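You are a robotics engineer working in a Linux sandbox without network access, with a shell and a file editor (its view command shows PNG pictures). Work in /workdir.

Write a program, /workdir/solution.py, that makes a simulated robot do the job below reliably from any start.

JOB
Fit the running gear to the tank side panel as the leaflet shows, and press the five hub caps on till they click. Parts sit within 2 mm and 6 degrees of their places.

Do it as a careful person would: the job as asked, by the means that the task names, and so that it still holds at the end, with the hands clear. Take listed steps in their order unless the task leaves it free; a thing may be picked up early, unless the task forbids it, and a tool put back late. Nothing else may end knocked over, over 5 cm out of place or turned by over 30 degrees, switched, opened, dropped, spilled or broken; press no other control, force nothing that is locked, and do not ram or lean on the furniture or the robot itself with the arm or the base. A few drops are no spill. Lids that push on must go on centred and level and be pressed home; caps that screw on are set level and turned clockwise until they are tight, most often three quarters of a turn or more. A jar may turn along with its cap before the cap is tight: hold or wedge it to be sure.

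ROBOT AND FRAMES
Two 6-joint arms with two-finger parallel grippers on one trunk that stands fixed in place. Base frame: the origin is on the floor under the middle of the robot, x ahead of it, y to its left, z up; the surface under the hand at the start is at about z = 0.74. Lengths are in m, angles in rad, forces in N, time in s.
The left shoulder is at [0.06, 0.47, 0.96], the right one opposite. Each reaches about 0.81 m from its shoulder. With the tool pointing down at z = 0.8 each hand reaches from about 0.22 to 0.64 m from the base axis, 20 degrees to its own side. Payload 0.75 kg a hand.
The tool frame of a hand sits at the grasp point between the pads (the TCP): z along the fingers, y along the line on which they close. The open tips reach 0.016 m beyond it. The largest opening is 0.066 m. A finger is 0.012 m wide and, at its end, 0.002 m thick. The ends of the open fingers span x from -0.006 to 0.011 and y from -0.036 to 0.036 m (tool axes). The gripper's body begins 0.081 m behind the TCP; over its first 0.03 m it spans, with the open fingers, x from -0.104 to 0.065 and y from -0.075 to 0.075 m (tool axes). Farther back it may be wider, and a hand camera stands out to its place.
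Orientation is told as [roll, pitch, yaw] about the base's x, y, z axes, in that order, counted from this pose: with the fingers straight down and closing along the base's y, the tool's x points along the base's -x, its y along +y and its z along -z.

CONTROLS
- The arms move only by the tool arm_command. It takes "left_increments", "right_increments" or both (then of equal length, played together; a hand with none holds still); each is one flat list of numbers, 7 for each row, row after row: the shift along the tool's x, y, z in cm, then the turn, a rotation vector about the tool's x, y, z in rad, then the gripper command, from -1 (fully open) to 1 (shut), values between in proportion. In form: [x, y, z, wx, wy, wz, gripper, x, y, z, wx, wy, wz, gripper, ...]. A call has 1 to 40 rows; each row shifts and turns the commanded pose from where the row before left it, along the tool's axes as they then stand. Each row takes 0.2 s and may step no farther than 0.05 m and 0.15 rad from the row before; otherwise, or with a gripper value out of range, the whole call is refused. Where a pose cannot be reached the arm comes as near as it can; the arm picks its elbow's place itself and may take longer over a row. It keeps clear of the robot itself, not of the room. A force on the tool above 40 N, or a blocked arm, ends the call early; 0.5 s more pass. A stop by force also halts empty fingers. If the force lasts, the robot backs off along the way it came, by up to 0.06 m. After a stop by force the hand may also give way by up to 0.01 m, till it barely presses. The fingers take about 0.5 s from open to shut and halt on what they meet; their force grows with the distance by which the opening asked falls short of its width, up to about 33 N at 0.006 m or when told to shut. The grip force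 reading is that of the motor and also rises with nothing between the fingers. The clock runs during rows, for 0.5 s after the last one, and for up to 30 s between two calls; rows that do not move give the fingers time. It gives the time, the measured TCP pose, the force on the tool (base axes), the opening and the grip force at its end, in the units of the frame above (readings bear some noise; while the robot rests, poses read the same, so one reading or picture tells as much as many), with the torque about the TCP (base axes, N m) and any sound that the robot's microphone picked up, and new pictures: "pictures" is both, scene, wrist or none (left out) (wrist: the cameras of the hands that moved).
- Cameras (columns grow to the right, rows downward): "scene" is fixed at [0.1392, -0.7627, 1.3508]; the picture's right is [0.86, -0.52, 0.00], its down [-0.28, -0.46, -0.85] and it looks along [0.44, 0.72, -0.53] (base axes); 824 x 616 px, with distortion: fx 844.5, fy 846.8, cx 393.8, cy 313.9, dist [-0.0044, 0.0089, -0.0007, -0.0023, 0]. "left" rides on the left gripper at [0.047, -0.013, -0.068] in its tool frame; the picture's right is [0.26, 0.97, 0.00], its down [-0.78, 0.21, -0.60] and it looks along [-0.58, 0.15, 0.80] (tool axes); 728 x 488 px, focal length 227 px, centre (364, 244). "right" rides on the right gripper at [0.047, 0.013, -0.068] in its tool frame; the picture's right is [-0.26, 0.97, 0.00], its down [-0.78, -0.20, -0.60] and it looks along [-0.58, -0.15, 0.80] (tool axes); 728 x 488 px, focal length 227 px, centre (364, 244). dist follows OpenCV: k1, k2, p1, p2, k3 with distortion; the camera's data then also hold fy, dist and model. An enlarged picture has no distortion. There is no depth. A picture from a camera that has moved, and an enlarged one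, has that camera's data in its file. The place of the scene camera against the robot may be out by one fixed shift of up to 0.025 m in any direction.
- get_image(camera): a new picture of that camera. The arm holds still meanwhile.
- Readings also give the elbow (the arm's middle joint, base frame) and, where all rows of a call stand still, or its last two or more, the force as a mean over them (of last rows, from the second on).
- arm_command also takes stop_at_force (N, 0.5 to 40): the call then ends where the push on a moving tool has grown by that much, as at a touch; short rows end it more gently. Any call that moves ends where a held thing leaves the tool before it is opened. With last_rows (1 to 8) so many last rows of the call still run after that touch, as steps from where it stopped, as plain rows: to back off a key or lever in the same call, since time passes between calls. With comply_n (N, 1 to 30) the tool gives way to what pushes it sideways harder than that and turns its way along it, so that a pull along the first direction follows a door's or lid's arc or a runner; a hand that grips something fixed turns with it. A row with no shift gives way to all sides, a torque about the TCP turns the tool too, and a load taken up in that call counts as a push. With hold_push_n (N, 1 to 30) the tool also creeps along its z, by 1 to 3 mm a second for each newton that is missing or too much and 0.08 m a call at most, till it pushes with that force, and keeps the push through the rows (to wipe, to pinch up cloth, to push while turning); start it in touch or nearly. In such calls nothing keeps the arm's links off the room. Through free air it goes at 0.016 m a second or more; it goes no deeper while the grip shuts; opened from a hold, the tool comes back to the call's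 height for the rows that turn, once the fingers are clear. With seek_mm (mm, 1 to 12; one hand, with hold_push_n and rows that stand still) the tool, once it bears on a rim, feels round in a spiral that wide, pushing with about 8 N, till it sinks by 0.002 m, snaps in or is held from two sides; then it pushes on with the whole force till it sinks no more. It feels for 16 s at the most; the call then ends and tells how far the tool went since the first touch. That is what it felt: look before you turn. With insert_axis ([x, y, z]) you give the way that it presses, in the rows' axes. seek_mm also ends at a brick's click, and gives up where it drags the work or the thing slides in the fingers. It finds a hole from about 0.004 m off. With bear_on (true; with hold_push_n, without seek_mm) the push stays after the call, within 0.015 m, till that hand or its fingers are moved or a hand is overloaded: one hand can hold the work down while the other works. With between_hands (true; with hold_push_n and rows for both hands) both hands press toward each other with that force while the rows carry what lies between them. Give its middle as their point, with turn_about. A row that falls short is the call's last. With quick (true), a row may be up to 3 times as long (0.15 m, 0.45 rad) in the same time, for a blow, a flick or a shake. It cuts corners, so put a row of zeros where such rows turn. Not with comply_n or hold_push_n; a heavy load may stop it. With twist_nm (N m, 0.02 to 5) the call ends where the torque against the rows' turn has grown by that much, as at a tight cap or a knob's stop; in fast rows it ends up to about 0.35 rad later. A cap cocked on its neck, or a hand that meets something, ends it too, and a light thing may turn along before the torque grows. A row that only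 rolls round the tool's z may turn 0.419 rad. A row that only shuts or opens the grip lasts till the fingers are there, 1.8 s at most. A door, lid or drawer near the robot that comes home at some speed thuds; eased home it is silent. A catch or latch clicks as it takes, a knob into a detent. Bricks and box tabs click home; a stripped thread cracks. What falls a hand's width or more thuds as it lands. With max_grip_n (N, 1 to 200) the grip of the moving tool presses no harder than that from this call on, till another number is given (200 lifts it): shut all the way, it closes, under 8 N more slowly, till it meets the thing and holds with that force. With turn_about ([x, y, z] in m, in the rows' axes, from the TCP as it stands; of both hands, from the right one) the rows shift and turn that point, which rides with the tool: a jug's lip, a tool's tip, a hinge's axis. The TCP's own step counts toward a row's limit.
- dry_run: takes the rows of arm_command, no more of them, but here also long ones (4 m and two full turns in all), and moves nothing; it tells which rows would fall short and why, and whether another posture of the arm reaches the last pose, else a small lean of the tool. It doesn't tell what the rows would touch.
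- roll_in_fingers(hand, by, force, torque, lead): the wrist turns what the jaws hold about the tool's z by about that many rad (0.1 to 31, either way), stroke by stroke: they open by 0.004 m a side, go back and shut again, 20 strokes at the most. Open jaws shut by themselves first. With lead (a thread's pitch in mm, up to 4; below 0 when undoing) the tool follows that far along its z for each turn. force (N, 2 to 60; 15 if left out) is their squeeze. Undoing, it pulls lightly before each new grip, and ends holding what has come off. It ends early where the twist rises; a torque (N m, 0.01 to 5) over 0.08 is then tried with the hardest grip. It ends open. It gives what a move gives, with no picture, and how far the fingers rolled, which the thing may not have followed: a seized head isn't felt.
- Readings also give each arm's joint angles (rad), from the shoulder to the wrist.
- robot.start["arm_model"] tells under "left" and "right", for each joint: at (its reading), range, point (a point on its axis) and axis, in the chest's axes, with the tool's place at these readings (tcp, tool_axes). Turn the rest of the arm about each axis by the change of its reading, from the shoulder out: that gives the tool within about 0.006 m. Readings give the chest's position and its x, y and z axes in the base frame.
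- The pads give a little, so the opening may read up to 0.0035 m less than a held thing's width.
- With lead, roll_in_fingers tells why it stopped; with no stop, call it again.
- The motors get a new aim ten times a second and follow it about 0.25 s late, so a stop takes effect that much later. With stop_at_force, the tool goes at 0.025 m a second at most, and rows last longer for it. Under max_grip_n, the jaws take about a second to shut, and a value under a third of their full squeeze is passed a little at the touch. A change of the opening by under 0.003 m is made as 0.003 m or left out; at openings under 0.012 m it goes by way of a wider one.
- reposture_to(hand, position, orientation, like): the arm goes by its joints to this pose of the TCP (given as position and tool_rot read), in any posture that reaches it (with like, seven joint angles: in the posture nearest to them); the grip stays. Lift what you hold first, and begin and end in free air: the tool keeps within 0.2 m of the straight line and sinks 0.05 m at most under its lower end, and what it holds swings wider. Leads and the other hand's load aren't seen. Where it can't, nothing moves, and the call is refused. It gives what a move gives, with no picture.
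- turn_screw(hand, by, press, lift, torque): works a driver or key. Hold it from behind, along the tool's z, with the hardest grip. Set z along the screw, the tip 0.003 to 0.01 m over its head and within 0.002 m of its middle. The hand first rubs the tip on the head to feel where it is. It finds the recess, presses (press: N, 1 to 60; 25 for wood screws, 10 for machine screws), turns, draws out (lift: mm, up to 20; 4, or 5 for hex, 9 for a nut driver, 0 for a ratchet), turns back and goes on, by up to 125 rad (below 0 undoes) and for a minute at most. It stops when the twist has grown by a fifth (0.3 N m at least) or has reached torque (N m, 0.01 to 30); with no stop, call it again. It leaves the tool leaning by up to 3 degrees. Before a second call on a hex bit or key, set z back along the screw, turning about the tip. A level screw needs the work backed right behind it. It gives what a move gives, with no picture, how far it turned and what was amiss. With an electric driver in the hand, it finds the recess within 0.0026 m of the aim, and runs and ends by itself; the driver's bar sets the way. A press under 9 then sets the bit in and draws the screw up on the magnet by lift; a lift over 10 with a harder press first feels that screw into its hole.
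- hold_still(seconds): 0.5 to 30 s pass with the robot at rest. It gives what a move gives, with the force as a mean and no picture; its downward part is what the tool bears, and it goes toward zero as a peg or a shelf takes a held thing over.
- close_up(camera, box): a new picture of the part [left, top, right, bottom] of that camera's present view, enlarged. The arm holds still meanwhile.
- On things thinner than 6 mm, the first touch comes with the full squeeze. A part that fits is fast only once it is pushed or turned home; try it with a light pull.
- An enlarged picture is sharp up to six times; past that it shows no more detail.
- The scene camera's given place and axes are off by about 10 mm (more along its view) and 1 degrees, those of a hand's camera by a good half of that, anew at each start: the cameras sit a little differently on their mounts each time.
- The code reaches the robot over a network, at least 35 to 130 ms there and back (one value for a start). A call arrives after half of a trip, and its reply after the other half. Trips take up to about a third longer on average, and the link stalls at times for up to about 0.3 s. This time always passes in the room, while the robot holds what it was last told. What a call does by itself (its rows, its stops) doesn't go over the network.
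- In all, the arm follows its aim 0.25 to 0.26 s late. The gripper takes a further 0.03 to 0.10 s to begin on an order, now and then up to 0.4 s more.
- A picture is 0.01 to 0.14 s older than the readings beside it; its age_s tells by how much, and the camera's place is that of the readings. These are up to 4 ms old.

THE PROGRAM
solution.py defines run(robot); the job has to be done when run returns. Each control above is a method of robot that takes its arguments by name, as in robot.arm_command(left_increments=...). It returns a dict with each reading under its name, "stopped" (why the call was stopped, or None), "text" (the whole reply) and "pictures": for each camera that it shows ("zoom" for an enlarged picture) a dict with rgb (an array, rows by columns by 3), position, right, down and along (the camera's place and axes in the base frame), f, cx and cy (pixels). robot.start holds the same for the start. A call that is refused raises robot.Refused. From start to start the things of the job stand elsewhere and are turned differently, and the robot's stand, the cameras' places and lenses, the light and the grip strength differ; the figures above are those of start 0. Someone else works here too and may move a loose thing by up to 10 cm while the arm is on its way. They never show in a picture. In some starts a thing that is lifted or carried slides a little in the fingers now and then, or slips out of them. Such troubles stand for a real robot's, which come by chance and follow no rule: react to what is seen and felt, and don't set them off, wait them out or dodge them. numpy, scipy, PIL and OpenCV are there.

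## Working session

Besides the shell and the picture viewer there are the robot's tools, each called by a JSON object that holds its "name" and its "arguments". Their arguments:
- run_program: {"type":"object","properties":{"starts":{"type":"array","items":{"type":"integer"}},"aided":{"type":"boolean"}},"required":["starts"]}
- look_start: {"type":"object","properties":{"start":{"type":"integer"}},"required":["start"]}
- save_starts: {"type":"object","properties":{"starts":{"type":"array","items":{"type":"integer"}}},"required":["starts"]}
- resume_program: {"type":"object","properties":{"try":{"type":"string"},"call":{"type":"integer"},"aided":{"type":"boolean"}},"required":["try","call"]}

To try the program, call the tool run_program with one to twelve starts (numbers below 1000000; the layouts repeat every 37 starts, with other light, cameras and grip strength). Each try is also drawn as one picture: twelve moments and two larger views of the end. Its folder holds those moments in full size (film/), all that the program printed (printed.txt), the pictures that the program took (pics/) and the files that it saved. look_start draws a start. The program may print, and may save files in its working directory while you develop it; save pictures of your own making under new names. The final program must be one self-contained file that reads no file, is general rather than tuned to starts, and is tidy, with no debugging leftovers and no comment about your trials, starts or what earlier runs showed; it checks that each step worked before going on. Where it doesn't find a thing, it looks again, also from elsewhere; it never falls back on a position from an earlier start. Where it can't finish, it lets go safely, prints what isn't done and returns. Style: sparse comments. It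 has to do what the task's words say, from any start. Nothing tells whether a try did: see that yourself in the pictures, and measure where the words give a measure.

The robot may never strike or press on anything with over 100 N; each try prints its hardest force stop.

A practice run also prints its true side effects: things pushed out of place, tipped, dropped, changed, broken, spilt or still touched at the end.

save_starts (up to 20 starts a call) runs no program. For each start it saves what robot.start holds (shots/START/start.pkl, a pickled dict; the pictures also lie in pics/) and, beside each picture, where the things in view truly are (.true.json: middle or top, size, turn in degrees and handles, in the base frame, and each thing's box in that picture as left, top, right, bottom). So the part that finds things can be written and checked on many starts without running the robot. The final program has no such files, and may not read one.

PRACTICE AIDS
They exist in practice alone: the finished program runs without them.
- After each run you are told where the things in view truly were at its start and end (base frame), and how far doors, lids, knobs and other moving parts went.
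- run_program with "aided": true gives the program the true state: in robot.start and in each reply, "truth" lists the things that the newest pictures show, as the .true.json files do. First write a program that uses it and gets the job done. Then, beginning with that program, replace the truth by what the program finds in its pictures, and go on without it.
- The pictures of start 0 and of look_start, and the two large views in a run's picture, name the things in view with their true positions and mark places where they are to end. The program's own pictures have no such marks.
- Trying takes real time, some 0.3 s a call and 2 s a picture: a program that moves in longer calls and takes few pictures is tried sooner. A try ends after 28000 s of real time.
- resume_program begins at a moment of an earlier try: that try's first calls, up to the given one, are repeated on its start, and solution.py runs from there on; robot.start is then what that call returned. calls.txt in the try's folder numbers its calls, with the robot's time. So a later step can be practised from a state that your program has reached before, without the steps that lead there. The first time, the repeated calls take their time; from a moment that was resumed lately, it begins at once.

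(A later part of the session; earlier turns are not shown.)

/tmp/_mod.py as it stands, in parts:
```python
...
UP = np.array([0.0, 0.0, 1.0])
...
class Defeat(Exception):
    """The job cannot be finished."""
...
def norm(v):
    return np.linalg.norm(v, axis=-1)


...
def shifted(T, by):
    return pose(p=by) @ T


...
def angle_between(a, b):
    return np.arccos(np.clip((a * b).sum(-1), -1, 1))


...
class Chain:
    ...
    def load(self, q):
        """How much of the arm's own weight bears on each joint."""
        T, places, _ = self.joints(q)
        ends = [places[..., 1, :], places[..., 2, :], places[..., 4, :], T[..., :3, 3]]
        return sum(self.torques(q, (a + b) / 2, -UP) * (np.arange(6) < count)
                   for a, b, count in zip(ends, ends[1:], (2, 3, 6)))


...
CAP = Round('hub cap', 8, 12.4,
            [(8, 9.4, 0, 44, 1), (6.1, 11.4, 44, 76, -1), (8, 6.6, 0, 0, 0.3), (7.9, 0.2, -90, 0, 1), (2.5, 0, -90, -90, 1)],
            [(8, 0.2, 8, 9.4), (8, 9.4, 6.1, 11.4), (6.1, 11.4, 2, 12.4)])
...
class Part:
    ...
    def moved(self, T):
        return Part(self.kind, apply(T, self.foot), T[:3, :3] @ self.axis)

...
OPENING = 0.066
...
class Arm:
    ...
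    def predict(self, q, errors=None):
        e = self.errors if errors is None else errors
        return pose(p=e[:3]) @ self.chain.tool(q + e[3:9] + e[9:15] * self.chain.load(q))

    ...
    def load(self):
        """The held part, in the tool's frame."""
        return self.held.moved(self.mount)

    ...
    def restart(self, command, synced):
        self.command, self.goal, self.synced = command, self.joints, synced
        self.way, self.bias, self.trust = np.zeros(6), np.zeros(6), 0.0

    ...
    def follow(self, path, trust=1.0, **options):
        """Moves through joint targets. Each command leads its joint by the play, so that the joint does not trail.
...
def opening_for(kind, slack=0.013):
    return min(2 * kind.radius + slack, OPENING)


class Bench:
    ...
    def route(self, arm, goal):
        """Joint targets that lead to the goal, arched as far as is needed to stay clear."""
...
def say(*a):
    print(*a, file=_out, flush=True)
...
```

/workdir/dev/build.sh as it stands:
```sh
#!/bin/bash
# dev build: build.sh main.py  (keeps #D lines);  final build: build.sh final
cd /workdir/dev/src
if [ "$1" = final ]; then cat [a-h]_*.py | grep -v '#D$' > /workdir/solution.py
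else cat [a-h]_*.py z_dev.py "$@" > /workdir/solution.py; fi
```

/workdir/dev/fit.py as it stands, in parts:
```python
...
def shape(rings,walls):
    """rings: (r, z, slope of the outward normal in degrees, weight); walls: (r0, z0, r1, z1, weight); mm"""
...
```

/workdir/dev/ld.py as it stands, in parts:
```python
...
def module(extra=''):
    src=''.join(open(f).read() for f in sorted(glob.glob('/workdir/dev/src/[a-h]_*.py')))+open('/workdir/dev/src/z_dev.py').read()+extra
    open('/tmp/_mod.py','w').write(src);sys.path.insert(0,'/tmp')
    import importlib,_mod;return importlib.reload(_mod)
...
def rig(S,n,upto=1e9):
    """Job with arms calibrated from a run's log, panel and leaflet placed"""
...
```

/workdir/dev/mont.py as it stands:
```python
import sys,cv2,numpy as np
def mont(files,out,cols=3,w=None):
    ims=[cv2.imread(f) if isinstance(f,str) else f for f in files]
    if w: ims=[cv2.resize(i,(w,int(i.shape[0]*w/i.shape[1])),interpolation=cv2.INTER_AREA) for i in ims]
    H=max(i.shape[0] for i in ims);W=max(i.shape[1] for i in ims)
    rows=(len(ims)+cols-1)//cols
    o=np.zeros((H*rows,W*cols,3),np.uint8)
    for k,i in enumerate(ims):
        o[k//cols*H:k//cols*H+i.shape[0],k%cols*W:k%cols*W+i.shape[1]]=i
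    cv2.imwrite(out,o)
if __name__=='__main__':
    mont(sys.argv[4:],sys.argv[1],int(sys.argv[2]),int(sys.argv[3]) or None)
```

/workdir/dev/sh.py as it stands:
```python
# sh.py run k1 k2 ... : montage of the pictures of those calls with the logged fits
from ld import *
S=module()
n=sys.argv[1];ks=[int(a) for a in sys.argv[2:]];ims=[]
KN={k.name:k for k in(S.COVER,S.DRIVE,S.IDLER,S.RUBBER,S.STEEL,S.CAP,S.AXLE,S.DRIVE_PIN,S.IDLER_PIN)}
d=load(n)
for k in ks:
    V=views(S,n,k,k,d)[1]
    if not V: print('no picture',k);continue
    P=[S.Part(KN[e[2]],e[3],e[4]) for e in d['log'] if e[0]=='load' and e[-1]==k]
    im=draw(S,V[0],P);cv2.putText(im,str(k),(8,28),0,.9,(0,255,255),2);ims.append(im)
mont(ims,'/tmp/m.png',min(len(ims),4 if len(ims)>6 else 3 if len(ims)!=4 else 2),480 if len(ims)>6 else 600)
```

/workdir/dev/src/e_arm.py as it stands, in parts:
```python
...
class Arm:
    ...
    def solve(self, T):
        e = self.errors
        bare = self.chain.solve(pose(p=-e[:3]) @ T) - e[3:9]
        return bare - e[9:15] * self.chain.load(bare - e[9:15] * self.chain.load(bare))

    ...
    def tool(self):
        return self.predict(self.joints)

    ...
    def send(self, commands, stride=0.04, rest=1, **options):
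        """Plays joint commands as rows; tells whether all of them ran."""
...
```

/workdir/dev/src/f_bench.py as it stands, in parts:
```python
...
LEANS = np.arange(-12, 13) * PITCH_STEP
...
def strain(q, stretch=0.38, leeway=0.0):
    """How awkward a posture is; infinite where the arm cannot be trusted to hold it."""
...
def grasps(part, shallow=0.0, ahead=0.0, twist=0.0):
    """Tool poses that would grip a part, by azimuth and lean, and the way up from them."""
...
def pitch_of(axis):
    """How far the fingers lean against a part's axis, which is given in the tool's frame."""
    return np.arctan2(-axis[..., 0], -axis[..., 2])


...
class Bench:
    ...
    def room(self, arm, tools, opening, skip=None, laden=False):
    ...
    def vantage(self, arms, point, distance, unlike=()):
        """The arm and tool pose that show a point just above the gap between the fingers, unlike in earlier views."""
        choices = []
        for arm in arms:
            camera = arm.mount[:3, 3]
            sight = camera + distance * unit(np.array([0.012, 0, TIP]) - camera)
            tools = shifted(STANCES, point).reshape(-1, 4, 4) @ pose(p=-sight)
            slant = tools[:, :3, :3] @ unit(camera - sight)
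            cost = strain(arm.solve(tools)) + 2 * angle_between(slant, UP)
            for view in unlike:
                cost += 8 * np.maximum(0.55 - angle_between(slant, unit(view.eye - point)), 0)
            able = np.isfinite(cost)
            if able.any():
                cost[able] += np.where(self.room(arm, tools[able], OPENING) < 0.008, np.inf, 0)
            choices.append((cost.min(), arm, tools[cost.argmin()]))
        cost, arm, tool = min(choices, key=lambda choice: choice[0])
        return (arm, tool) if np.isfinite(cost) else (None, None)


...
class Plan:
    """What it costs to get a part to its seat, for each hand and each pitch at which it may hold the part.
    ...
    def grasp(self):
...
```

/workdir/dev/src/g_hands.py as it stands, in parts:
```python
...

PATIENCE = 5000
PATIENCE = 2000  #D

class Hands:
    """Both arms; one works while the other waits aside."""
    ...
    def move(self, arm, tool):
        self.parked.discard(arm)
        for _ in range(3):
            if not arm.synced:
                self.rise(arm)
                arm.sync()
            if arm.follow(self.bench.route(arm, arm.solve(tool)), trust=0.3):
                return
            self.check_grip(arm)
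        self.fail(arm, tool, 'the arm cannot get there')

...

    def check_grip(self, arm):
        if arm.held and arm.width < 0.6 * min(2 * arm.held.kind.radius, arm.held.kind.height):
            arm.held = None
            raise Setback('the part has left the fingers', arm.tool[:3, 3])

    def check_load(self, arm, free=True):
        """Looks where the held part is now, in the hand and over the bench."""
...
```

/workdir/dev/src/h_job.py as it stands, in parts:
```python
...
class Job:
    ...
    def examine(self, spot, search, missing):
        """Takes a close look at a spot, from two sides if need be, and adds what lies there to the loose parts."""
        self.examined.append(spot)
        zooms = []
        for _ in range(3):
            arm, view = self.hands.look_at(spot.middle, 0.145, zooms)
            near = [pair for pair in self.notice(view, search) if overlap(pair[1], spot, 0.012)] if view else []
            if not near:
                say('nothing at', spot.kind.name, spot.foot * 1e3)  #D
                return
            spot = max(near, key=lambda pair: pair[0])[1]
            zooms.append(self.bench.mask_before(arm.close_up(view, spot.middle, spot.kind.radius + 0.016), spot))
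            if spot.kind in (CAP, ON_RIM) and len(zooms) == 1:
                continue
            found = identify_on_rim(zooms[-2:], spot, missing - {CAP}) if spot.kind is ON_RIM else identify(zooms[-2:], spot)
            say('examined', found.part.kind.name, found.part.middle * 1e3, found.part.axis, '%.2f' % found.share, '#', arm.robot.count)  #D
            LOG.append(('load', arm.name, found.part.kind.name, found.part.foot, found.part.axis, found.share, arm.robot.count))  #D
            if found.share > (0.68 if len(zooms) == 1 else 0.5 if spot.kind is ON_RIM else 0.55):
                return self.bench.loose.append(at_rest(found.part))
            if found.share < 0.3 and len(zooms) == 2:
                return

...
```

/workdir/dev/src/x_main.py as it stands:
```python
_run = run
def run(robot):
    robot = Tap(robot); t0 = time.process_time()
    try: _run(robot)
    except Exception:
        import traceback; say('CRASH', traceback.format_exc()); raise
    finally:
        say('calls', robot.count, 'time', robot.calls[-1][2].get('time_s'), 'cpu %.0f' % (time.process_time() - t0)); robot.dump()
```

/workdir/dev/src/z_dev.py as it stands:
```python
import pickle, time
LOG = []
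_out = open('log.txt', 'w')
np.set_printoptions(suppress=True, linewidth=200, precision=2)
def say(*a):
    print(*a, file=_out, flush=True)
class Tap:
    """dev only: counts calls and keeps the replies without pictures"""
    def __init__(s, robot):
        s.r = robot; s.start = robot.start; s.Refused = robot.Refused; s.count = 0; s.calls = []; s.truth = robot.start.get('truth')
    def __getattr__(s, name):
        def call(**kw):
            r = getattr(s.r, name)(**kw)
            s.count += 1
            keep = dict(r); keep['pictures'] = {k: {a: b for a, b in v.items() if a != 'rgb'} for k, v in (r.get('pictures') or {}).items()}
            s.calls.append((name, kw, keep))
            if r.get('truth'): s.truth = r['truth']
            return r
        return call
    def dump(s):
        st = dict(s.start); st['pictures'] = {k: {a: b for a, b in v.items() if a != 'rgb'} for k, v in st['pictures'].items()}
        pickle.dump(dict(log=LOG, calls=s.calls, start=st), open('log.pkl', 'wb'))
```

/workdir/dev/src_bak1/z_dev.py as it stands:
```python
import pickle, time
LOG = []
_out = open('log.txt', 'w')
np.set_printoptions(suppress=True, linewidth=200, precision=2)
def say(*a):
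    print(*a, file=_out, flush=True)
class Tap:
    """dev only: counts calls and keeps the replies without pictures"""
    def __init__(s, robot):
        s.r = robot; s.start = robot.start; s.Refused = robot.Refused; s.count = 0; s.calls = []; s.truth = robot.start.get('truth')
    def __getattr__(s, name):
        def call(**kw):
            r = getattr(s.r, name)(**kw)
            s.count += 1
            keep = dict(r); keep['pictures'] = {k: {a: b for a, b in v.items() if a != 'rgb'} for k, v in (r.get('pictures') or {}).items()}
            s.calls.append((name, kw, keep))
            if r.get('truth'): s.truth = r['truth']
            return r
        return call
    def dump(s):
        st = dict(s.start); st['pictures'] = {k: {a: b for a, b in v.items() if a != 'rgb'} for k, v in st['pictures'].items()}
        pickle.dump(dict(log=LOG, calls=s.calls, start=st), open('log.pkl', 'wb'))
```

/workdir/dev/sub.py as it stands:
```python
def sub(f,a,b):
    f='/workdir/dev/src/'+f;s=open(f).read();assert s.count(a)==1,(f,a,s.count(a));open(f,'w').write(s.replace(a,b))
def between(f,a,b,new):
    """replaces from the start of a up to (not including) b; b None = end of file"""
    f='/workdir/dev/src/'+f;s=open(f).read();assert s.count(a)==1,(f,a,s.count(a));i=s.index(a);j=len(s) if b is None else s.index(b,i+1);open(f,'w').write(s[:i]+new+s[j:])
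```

```bash
cd /workdir/dev; python3 - <<'E'
import pickle,numpy as np
np.set_printoptions(precision=0,suppress=True,linewidth=170)
for n in ('022_start105','022_start93'):
    d=pickle.load(open('/workdir/runs/%s/log.pkl'%n,'rb'))
    for arm in('left','right'):
        M=[e for e in d['log'] if e[0]=='move' and e[1]==arm]
        print(n,arm,len(M),'syncs',sum(e[0]=='sync' and e[1]==arm for e in d['log']))
        for c in np.array_split(np.arange(len(M)),6): print('   cmd-reading mrad',np.mean([M[i][3]-M[i][5] for i in c],0)*1e3,'  reading-goal',np.mean([M[i][5]-M[i][6] for i in c],0)*1e3)
E
```

```text
022_start105 left 228 syncs 1
   cmd-reading mrad [  0.  -8. -13.  -1.  -0.  -2.]   reading-goal [-1. -0.  2.  1.  0. -1.]
   cmd-reading mrad [ -1. -12.  -7.  -3.  -6.  -6.]   reading-goal [ 0. -2.  4.  0. -2. -2.]
   cmd-reading mrad [ -1. -11.  -9.  -7.  -7.  -1.]   reading-goal [-1. -1.  3. -2. -3.  2.]
   cmd-reading mrad [ -0. -16.  -1.  -3. -10.  -4.]   reading-goal [-0. -4.  6. -0. -5. -1.]
   cmd-reading mrad [ -2. -10.  -4.   2.  -9. -10.]   reading-goal [ 0. -1. -1. -1.  1.  1.]
   cmd-reading mrad [  0. -16.  -8.   2.  -6.  -7.]   reading-goal [ 1. -2.  4.  2. -5. -1.]
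022_start105 right 49 syncs 1
   cmd-reading mrad [ -1.  -8. -12.   2.   2.  -2.]   reading-goal [ 1.  1.  3. -2. -1.  1.]
   cmd-reading mrad [  0. -10. -15.   4.   3.   2.]   reading-goal [-1. -1.  4. -0. -0. -2.]
   cmd-reading mrad [  1.  -1. -33.   2.   8.   1.]   reading-goal [ 2. -6. 12.  6. -9. -3.]
   cmd-reading mrad [ -1. -18. -16.   2.  -4.  -0.]   reading-goal [ 0.  0.  1. -6.  0.  7.]
   cmd-reading mrad [  2. -14. -10.   1.  -4.   1.]   reading-goal [ 0. -6. 10. -5. -9.  5.]
   cmd-reading mrad [  3. -18.  -7.  -1.   1.   3.]   reading-goal [-1. -2.  5. -2. -5.  1.]
022_start93 left 171 syncs 1
   cmd-reading mrad [  1. -19.  -1.  -1.  -4.  -0.]   reading-goal [-0.  0. -0.  0.  1. -0.]
   cmd-reading mrad [ -1. -28.  10.   3. -15.  -3.]   reading-goal [ 1. -1.  0. -3. -0.  2.]
   cmd-reading mrad [ -2. -27.  11.  -1. -13.   0.]   reading-goal [-0. -4. 10. -1. -7.  1.]
   cmd-reading mrad [ -2. -34.  17.  -9. -15.   8.]   reading-goal [-0. -3.  5. -1. -5.  2.]
   cmd-reading mrad [ -2. -27.   8.   1.  -7.  -2.]   reading-goal [-1. -6.  8. -2. -9.  1.]
   cmd-reading mrad [ -2. -20.   3.  -2.  -8.  -1.]   reading-goal [ 0. -3.  4.  1. -2. -0.]
022_start93 right 109 syncs 1
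   cmd-reading mrad [ -1. -11. -11.  -0.  -0.   1.]   reading-goal [ 0.  0.  2. -1. -0.  0.]
   cmd-reading mrad [ -0. -10. -15.   2.   0.  -2.]   reading-goal [ 0. -2.  3. -0. -2.  0.]
   cmd-reading mrad [  1. -14.  -1.  -2.  -7.   5.]   reading-goal [-0. -0.  0. -1.  1.  1.]
   cmd-reading mrad [  1. -26.  11.  -4. -10.   6.]   reading-goal [ 0.  0. -1. -1.  2.  2.]
   cmd-reading mrad [  2. -20.   2.   0.  -7.   5.]   reading-goal [ 1. -5. 10.  5. -9. -6.]
   cmd-reading mrad [  1. -25.   8.  -1.  -8.   5.]   reading-goal [ 1. -2.  5. -1. -5.  1.]
```

```bash
cd /workdir/dev; python3 - <<'E'
import pickle,numpy as np,glob
out=[]
for f in sorted(glob.glob('/workdir/runs/016*/log.pkl')+glob.glob('/workdir/runs/02[12]*/log.pkl')):
    d=pickle.load(open(f,'rb'));o=[]
    for a in('left','right'):
        F=[r[a+'_finger_force'] for n,k,r in d['calls'] if a+'_finger_force' in r and r[a+'_finger_force']>15]
        o.append(np.median(F) if F else 0)
    out.append('%s %.0f/%.0f'%(f.split('/')[3][9:],*o))
print(' | '.join(out))
E
grep -n "def grip" -A4 src/e_arm.py; grep -n "arm.grip(" src/*.py
```

```text
75 22/22 | 76 33/33 | 77 24/24 | 78 23/23 | 79 33/33 | 80 23/23 | 81 30/30 | 82 31/31 | 83 33/33 | 84 33/33 | 85 29/29 | 86 33/33 | 87 31/31 | 88 21/21 | 89 30/30 | 90 33/33 | 91 26/26 | 92 33/33 | 93 33/33 | 94 33/33 | 95 26/26 | 96 25/25 | 97 33/33 | 98 33/33 | 100 33/33 | 101 33/33 | 102 33/33 | 103 21/21 | 104 33/33 | 105 29/29 | 106 32/32 | 107 22/22 | 108 29/29 | 93 33/33 | 97 0/0 | 99 22/22
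201:    def grip(self, opening):
202-        self.opening = min(opening, OPENING)
203-        self.send([], rest=3)
204-
205-    def lead(self, q, way):
src/g_hands.py:139:        arm.grip(0)
src/g_hands.py:149:        arm.grip(opening_for(part.kind))
src/g_hands.py:250:        arm.grip(0.04)
src/h_job.py:188:                arm.grip(0.03)
```

```bash
cat > /workdir/solution.py <<'E'
import numpy as np
from scipy.spatial.transform import Rotation as Ro
def run(robot):
    rng=np.random.default_rng(0);Z=[0,0,0,0,0,0,1]
    r=robot.start;p0=np.array(r['right_position'])
    R=Ro.from_euler('xyz',r['right_tool_rot']).as_matrix()@np.diag([-1,1,-1.])
    def rows(v,n): return (list(100*R.T@v/n)+[0,0,0,1])*n
    for grip in (12,20,200):
        r=robot.arm_command(right_increments=Z*3,max_grip_n=grip)
        for i in range(40):
            fix=0.3*(p0+np.r_[rng.uniform(-1.5e-3,1.5e-3,2),-.003]-np.array(r['right_position']))
            up=np.array([0,0,1e-3])
            r=robot.arm_command(right_increments=rows(-12*up,4)+Z+rows(20*up+fix,6)+Z+rows(-8*up,4)+Z)
            bad=r['stopped'] or r.get('heard')
            if bad or i%13==0: print(grip,i,r['right_position'],r['right_contact_force'],r['right_finger_force'],r.get('heard'),r['stopped'])
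            if bad: return
E
```

```text
(no output)
```

{"name": "resume_program", "arguments": {"try": "022_start102", "call": 279}}

```text
start 102: the program ran to its end; ended at 716 s after 84 calls; force stops 0; side effects: gear wheel broken; gear side is still touched; bit~0/0 is still touched; bit~0/5 is still touched; picture: runs/028_start102/film.png
truly, at the start (base frame, m): rubber-tyred road wheel middle [0.365, -0.365, 0.759], turned -125.0 degrees; steel-rimmed road wheel middle [0.368, 0.187, 0.759], turned 67.0 degrees; steel-rimmed road wheel middle [0.481, -0.458, 0.757], turned -128.0 degrees; steel-rimmed road wheel middle [0.405, 0.308, 0.759], turned -180.0 degrees; rubber-tyred road wheel middle [0.382, 0.076, 0.759], turned 78.0 degrees; final drive cover middle [0.41, -0.028, 0.753], turned -45.0 degrees; drive wheel middle [0.277, -0.038, 0.756], turned -87.0 degrees; small idler wheel middle [0.438, -0.305, 0.758], turned -38.0 degrees; hub cap middle [0.338, 0.251, 0.754], turned -143.0 degrees; hub cap middle [0.595, -0.083, 0.746], turned -174.0 degrees; hub cap middle [0.31, 0.012, 0.754], turned -37.0 degrees; hub cap middle [0.355, -0.277, 0.754], turned -5.0 degrees; hub cap middle [0.416, -0.217, 0.754], turned 34.0 degrees; wheels project board middle [0.435, -0.05, 0.746], turned -90.0 degrees; tank side panel middle [0.507, -0.05, 0.766], turned -90.0 degrees; wheels leaflet middle [0.731, -0.033, 0.873], turned -87.0 degrees
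truly, at the end (base frame, m): rubber-tyred road wheel middle [-8.65, 6.95, -59.989], turned -77.0 degrees; steel-rimmed road wheel middle [0.368, 0.187, 0.759], turned 67.0 degrees; steel-rimmed road wheel middle [0.479, -0.461, 0.757], turned -126.0 degrees; steel-rimmed road wheel middle [0.405, 0.308, 0.759], turned -180.0 degrees; rubber-tyred road wheel middle [0.495, 0.066, 0.77], turned 50.0 degrees; final drive cover middle [0.522, 0.116, 0.761], turned -34.0 degrees; drive wheel middle [0.521, 0.116, 0.776], turned 31.0 degrees; small idler wheel middle [0.509, -0.219, 0.774], turned -34.0 degrees; hub cap middle [0.338, 0.251, 0.754], turned -144.0 degrees; hub cap middle [0.595, -0.083, 0.746], turned -174.0 degrees; hub cap middle [0.309, 0.012, 0.754], turned -38.0 degrees; hub cap middle [0.353, -0.277, 0.754], turned -5.0 degrees; hub cap middle [0.415, -0.217, 0.754], turned 33.0 degrees; tank side panel middle [0.507, -0.051, 0.77], turned -92.0 degrees; wheels project board middle [0.434, -0.05, 0.746], turned -90.0 degrees; wheels leaflet middle [0.731, -0.033, 0.873], turned -87.0 degrees
12 0 [0.4901, -0.1568, 0.7824] [9.8, 6.8, -1.4] 14.5 None None
12 13 [0.491, -0.1563, 0.7888] [-1.6, -0.4, -0.9] 14.7 None None
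12 26 [0.4914, -0.1559, 0.7904] [-1.4, -1.7, -0.5] 14.4 None None
12 39 [0.492, -0.1557, 0.7896] [-0.8, -1.0, -0.7] 14.6 None None
20 0 [0.4914, -0.1561, 0.7877] [2.0, 1.4, -1.8] 19.6 None None
20 13 [0.4912, -0.156, 0.789] [4.2, 3.3, -2.0] 19.1 None None
20 26 [0.4912, -0.1564, 0.7884] [5.8, 5.3, -2.4] 19.6 None None
20 39 [0.4913, -0.1565, 0.7896] [4.4, 4.0, -0.9] 19.6 None None
200 0 [0.4962, -0.1649, 0.7929] [-8.9, -6.6, -0.9] 32.5 crash stopped in row 14 (right hand): the held thing left the tool; the commanded pose is now the measured one
```

```bash
cd /workdir/runs; for s in 99 105 107 101; do echo == $s; grep -E '^mount hub|press|heard|SEATED hub|push home|  in ' 022_start$s/log.txt | awk '/^mount hub/{p=1} p' | cut -c1-75 | sed 's/hub cap//; s/  */ /g' | tr '\n' ';' | sed 's/;mount/\nmount/g' | grep 'push home' | cut -c1-900; done
```

```text
== 99
mount [56.25 62.55 31. ] cost 1.4 0 [-0.72 1.1 0.82 0.09 1.18; in [ 1.02 -0.73 -1.82]; in [ 0.62 -0.71 -1.82]; in [ 0.04 0.14 -3.43]; press 14 # 531; press 19 # 532; SEATED [-0.2 0.45 1.04] tilt 0.4 0.83 # 537;push home [-0.2 0.45 1.04] [-0.72 1.04 0.91 0.1 1.06 -0.03]; press 14 # 546; heard snap # 547; SEATED [-0.24 0.22 0.31] tilt 0.8 0.93 # 552
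mount [56.34 8.45 31. ] cost 3.5 0 [-0.79 1.14 0.76 0.08 1.06; in [ 0.7 -1.87 -0.85]; in [ 0.99 -2.02 -0.75]; in [ 0.22 0.17 -3.19]; press 14 # 591; press 19 # 592; SEATED [0.23 0.08 1.22] tilt 0.1 0.83 # 597;push home [0.23 0.08 1.22] [-0.78 1.06 0.89 0.05 0.91 0.11]; press 14 # 606; press 20 # 607; press 26 # 608; SEATED [-0.09 0.56 -0.17] tilt 0.9 0.93 # 614
mount [ 56.55 -112.15 31. ] cost 3.1 0 [ 0.74 1.24 0.54 0.03; in [ 0.98 1.35 -2.08]; in [ 0.04 0.41 -3.8 ]; press 14 # 701; press 19 # 702; SEATED [-0.59 -0.33 1.05] tilt 0.2 0.76 # 707;push home [-0.59 -0.33 1.05] [ 0.75 1.02 0.96 -0.01 0.86 0.07]; press 14 # 716; heard snap # 717; SEATED [-0.17 0.22 -0.19] tilt 1.9 0.80 # 722; SEATED [-0.24 -0.45 0.39] tilt 0.3 0.82 # 726; SEATED [-0.36 -0.53 0.24] tilt 0.6 0.92 # 729; SEATED [-0.28 -0.25 -0.08] tilt 1.3 0.90 # 732; SEATED [-0.17 -0.38 0.54] tilt 0.6 0.94 # 736; SEATED [-0.18 0.2 -0.03] tilt 1.6 0.81 # 739;
== 105
mount [ 56.26 116.63 31. ] cost 1.8 0 [-0.32 0.93 1.16 0.01 1; in [ 2.01 0.22 -0.61]; in [ 1.39 -0.14 -1.39]; in [-0.29 0.11 -3.79]; press 14 # 546; press 19 # 547; SEATED [0.11 0.31 1.1 ] tilt 0.5 0.59 # 552; SEATED [-0.28 0.3 1.5 ] tilt 0.1 0.77 # 553;push home [-0.28 0.3 1.5 ] [-0.32 0.91 1.15 0.02 1.07 0.08]; press 14 # 562; heard snap # 563; SEATED [0.02 0.02 0.01] tilt 0.3 0.37 # 568; SEATED [ 0.85 -0.05 6.67] tilt 2.7 0.56 # 569
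mount [ 56.46 -55.97 31. ] cost 1.6 0 [-0.6 1.09 0.85 0.01 1; in [ 0.73 -1.17 -0.89]; in [-0.03 0.64 -3.83]; press 14 # 704; press 19 # 705; SEATED [-0.1 0.39 1.25] tilt 0.3 0.86 # 710;push home [-0.1 0.39 1.25] [-0.61 1.03 0.94 0.04 0.94 -0.05]; press 14 # 719; press 20 # 720; press 26 # 721; SEATED [-0.17 0.28 0.48] tilt 2.1 0.87 # 727
== 107
mount [ 56.56 116.67 31. ] cost 3.3 0 [-0.66 1.12 0.79 -0.07 1; in [ 0.47 -0.56 -1.44]; in [ 0.51 -0.49 -1.47]; in [ 0.68 -0.6 -1.46]; in [ 0.22 -0.1 -3.12]; press 14 # 529; press 19 # 530; SEATED [-0.86 0.83 0.7 ] tilt 0.3 0.76 # 535;push home [-0.86 0.83 0.7 ] [-0.67 1.04 0.88 -0.06 1.12 0. ]; press 14 # 544; heard snap # 545; SEATED [0.09 0.21 0.32] tilt 0.3 0.73 # 550
mount [ 56.51 -112.13 31. ] cost 2.1 0 [ 0.68 1.16 0.71 0.01; in [ 0.88 0.86 -1.41]; in [ 0.46 1.01 -4.4 ]; press 14 # 707; press 19 # 708; SEATED [-0.18 -0.27 1.34] tilt 0.3 0.74 # 713;push home [-0.18 -0.27 1.34] [ 0.68 1.02 0.94 0. 1.04 -0.06]; press 14 # 722; heard snap # 723; SEATED [0.53 0.09 0.09] tilt 1.4 0.80 # 728; SEATED [-0.45 -0.46 0.22] tilt 0.2 0.73 # 732; SEATED [-0.3 -0.39 0.32] tilt 0.6 0.89 # 735; SEATED [ 0.05 -0.27 0.41] tilt 0.9 0.80 # 738; SEATED [-0.04 -0.26 0.38] tilt 0.6 0.95 # 742; SEATED [ 0.16 -0.14 0.5 ] tilt 0.2 0.58 # 745; SEATED [0.48 0.36 0.04] tilt 2.7 0.91 # 746;
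== 101
mount [ 56.58 -112.21 31. ] cost 3.2 0 [ 0.74 1.15 0.73 0.04; in [ 0.25 0.72 -2.21]; in [ 0.19 0.7 -2.84]; in [ 0.27 0.09 -3.45]; press 14 # 669; press 19 # 670; SEATED [ 0.57 -0.26 1.43] tilt 0.3 0.79 # 675;push home [ 0.57 -0.26 1.43] [0.75 1.02 0.96 0.01 0.86 0.08]; press 14 # 684; heard snap # 685; SEATED [-0.76 -1.01 0. ] tilt 0.7 0.46 # 690; SEATED [0.09 0.04 0.44] tilt 1.7 0.56 # 691; SEATED [-0.28 -0.42 0.44] tilt 0.3 0.86 # 695; SEATED [-0.11 -0.4 0.26] tilt 0.8 0.96 # 698; SEATED [ 0.05 -0.41 0.39] tilt 0.6 0.90 # 701; SEATED [ 0.39 -0.42 0.69] tilt 0.6 0.96 # 705; SEATED [-0.06 -0.15 0.1 ] tilt 1.0 0.53 # 708; SEATED [0.02 0.02 0.52] tilt 1.9 0.58 # 709;
```

```bash
cd /workdir/dev; python3 sh.py 022_start97 90 92 96 122
```

```text
(no output)
```

View /tmp/m.png

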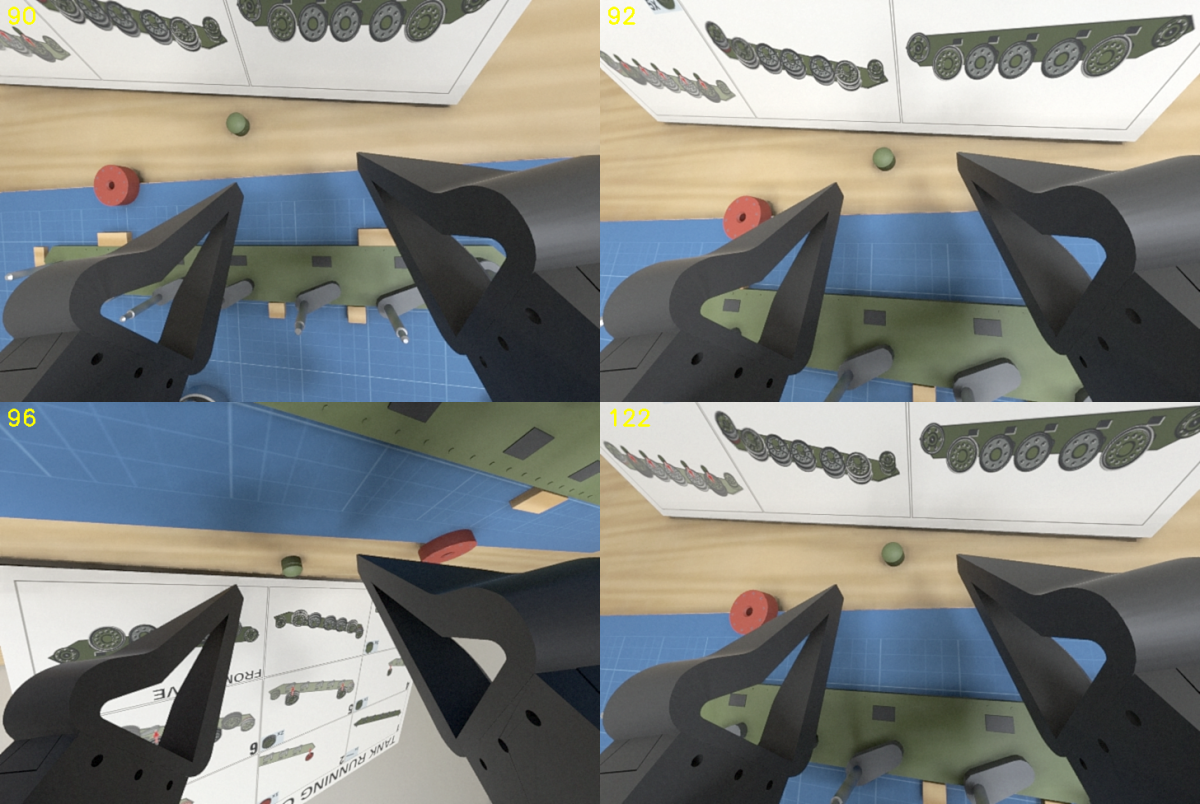

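```bash
cd /workdir/dev; cat t45.py; python3 - <<'E'
from sub import *
sub('f_bench.py',"cost = strain(arm.solve(tools)) + 2 * angle_between(slant, UP)\n","cost = strain(arm.solve(tools)) + np.interp(angle_between(slant, UP), (0, 0.9, 1.6), (0, 1.8, 20))\n")
sub('h_job.py',"""            if not near:
                say('nothing at', spot.kind.name, spot.foot * 1e3)  #D
                return
            spot = max(near, key=lambda pair: pair[0])[1]
""","""            if not (near or view and zooms):
                say('nothing at', spot.kind.name, spot.foot * 1e3)  #D
                return
            spot = max(near, key=lambda pair: pair[0], default=(0, spot))[1]
""")
sub('e_arm.py',"""    def grip(self, opening):
        self.opening = min(opening, OPENING)
        self.send([], rest=3)
""","""    def grip(self, opening, **options):
        self.opening = min(opening, OPENING)
        self.send([], rest=3, **options)
""")
sub('g_hands.py',"        arm.grip(0)\n","        arm.grip(0, max_grip_n=CAP_GRIP if part.kind is CAP else WHEEL_GRIP)\n")
sub('g_hands.py',"PATIENCE = 5000\n","# N; the wheels are brittle, while a cap has to be held firmly enough to be pressed on\nWHEEL_GRIP, CAP_GRIP = 15, 200\nPATIENCE = 5000\n")
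sub('g_hands.py',"""            if not arm.synced:
""","""            if not arm.synced or not arm.held and np.abs(arm.bias).max() > 0.028:
""")
E
cat > t47.py <<'E'
from ld import *
S=module();np.set_printoptions(precision=2,suppress=True,linewidth=170);S.say=print
job,d=rig(S,'022_start97',400);b=job.bench
b.loose=[p for p in b.loose if p.kind is not S.CAP or p.foot[0]<.1]
for xy in ((191,-7),(160,-46),(175,-7),(191,-60),(191,60),(200,-150)):
    cap=S.Part(S.CAP,np.r_[xy,-8]*1e-3);b.loose.append(cap)
    plan=S.Plan(b,job.hands.arms,cap,b.seats[10]);g=plan.grasp()
    print(xy,'%.1f'%g.cost,g.arm and (g.arm.name,g.arm.solve(g.tool),np.degrees(S.pitch_of(cap.axis@g.tool[:3,:3]))));b.loose.remove(cap)
E
python3 t47.py
```

```text
from ld import *
import time
S=module();np.set_printoptions(precision=2,suppress=True,linewidth=170)
for n in ('021_start93','021_start98','021_start89','021_start92','021_start97'):
    job,d=rig(S,n,130);t=time.time()
    for seat in job.bench.seats:
        plan,g=job.early_grasp(seat)
        if plan: print(n,plan.part.middle*1e3,g.cost,g.arm.solve(g.tool),job.bench.room(g.arm,g.tool[None],g.opening,plan.part)*1e3)
    print(time.time()-t)
print(open('/tmp/log.txt').read())
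(191, -7) inf None
(160, -46) 7.9 ('right', array([ 0.69,  1.39,  0.57, -0.77,  0.73,  1.17]), np.float64(45.00000000000001))
(175, -7) 16.7 ('right', array([ 0.55,  1.4 ,  0.59,  0.52,  0.36, -0.64]), np.float64(49.500000000000014))
(191, -60) 5.5 ('right', array([ 0.52,  1.34,  0.67,  0.03,  0.38, -0.03]), np.float64(45.00000000000001))
(191, 60) inf None
(200, -150) inf None
```

```bash
cd /workdir/dev; cat > t48.py <<'E'
from ld import *
S=module();np.set_printoptions(precision=2,suppress=True,linewidth=170);S.say=print
job,d=rig(S,'022_start97',400);b=job.bench
print(np.array(d['start']['arm_model']['right']['range']),job.hands.arms[1].chain.links,job.hands.arms[1].chain.zero,job.hands.arms[1].chain.sign)
b.loose=[p for p in b.loose if p.kind is not S.CAP or p.foot[0]<.1]
for xy in ((191,-7),(191,60),(200,-150)):
  cap=S.Part(S.CAP,np.r_[xy,-8]*1e-3);tools,up=S.grasps(cap,.2*.0124)
  print(xy)
  for arm in job.hands.arms:
    q=arm.solve(tools);room=b.room(arm,tools.reshape(-1,4,4),.025).reshape(q.shape[:2])
    reach=S.norm(arm.predict(q)[...,:3,3]-tools[...,:3,3])
    ok=(reach<1e-3)&(q[...,2]>.15)&(room>-.008)&(np.abs(q[...,5])<2.9)
    for i,j in sorted(zip(*np.nonzero(ok)),key=lambda ij:q[ij][1]-50*min(room[ij],0))[:5]: print('  ',arm.name,'az',i*10,'lean %.0f'%np.degrees(S.LEANS[j]),q[i,j],'room %.1f'%(room[i,j]*1e3),'hover',arm.solve(S.shifted(tools[i,j],.05*S.UP)))
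E
python3 t48.py; grep -rn "1\.4" src_bak1/f_bench.py | head -3
```

```text
[[-3.05  3.05]
 [-1.82  1.22]
 [ 0.    0.  ]
 [ 0.03  3.11]
 [-3.05  3.05]
 [-1.83  2.2 ]
 [-3.05  3.05]] [0.31 0.3  0.2 ] [ 0.   0.2 -0.2 -0.  -0.   0. ] [1. 1. 1. 1. 1. 1.]
(191, -7)
   right az 40 lean 50 [ 0.55  1.47  0.44  0.32  0.42 -0.4 ] room 1.9 hover [ 0.55  1.36  0.5   0.29  0.47 -0.36]
   right az 50 lean 50 [ 0.5   1.53  0.32  0.59  0.56 -0.78] room 1.9 hover [ 0.5   1.41  0.39  0.55  0.6  -0.73]
   right az 30 lean 50 [ 0.6   1.46  0.45 -0.14  0.39  0.18] room -1.3 hover [ 0.6   1.35  0.51 -0.12  0.45  0.15]
   right az 30 lean 45 [ 0.59  1.54  0.26 -0.08  0.59  0.11] room 2.5 hover [ 0.59  1.42  0.33 -0.07  0.64  0.1 ]
   right az 40 lean 45 [ 0.55  1.55  0.24  0.21  0.61 -0.29] room 2.5 hover [ 0.55  1.43  0.31  0.2   0.66 -0.27]
(191, 60)
   left az 320 lean 54 [-0.64  1.61  0.2  -0.1   0.38  0.12] room -7.7 hover [-0.64  1.47  0.32 -0.1   0.4   0.11]
(200, -150)
19:    able = (elbow > stretch) & (lift < 1.4 + leeway) & (pitch > 0.3 - 4 * leeway)
```

```bash
cd /workdir/dev; python3 - <<'E'
from sub import *
sub('g_hands.py',"""    def check_grip(self, arm):
""","""    def check_grip(self, arm):
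        if arm.held and 'crash' in arm.sounds:
            arm.held = None
            arm.grip(OPENING)
            raise Defeat('a part has broken')
""")
E
cat > src/x_drop.py <<'E'
_move = Hands.move
_drops = []
def move(self, arm, tool):
    if not _drops: _drops.append(np.random.default_rng(int(abs(arm.robot.start['pictures']['scene']['f']) * 1e3)))
    rng = _drops[0]
    if arm.held and arm.synced and len(_drops) < 4 and rng.random() < 0.22:
        _drops.append(1)
        path = self.bench.route(arm, arm.solve(tool))
        arm.follow(path[:rng.integers(1, len(path) + 1)], trust=0.3)
        say('INJECTED drop', arm.held.kind.name, arm.load.moved(arm.tool).middle * 1e3, '#', arm.robot.count)
        arm.grip(opening_for(arm.held.kind, 0.004)); arm.grip(0); arm.restart(arm.reading, False)
        self.check_grip(arm)
    return _move(self, arm, tool)
Hands.move = move
PATIENCE = 2500
E
./build.sh x_main.py x_drop.py; python3 lint.py
```

```text
undefined self top
once: ['__getattr__']
lines 1880 longest 140
```

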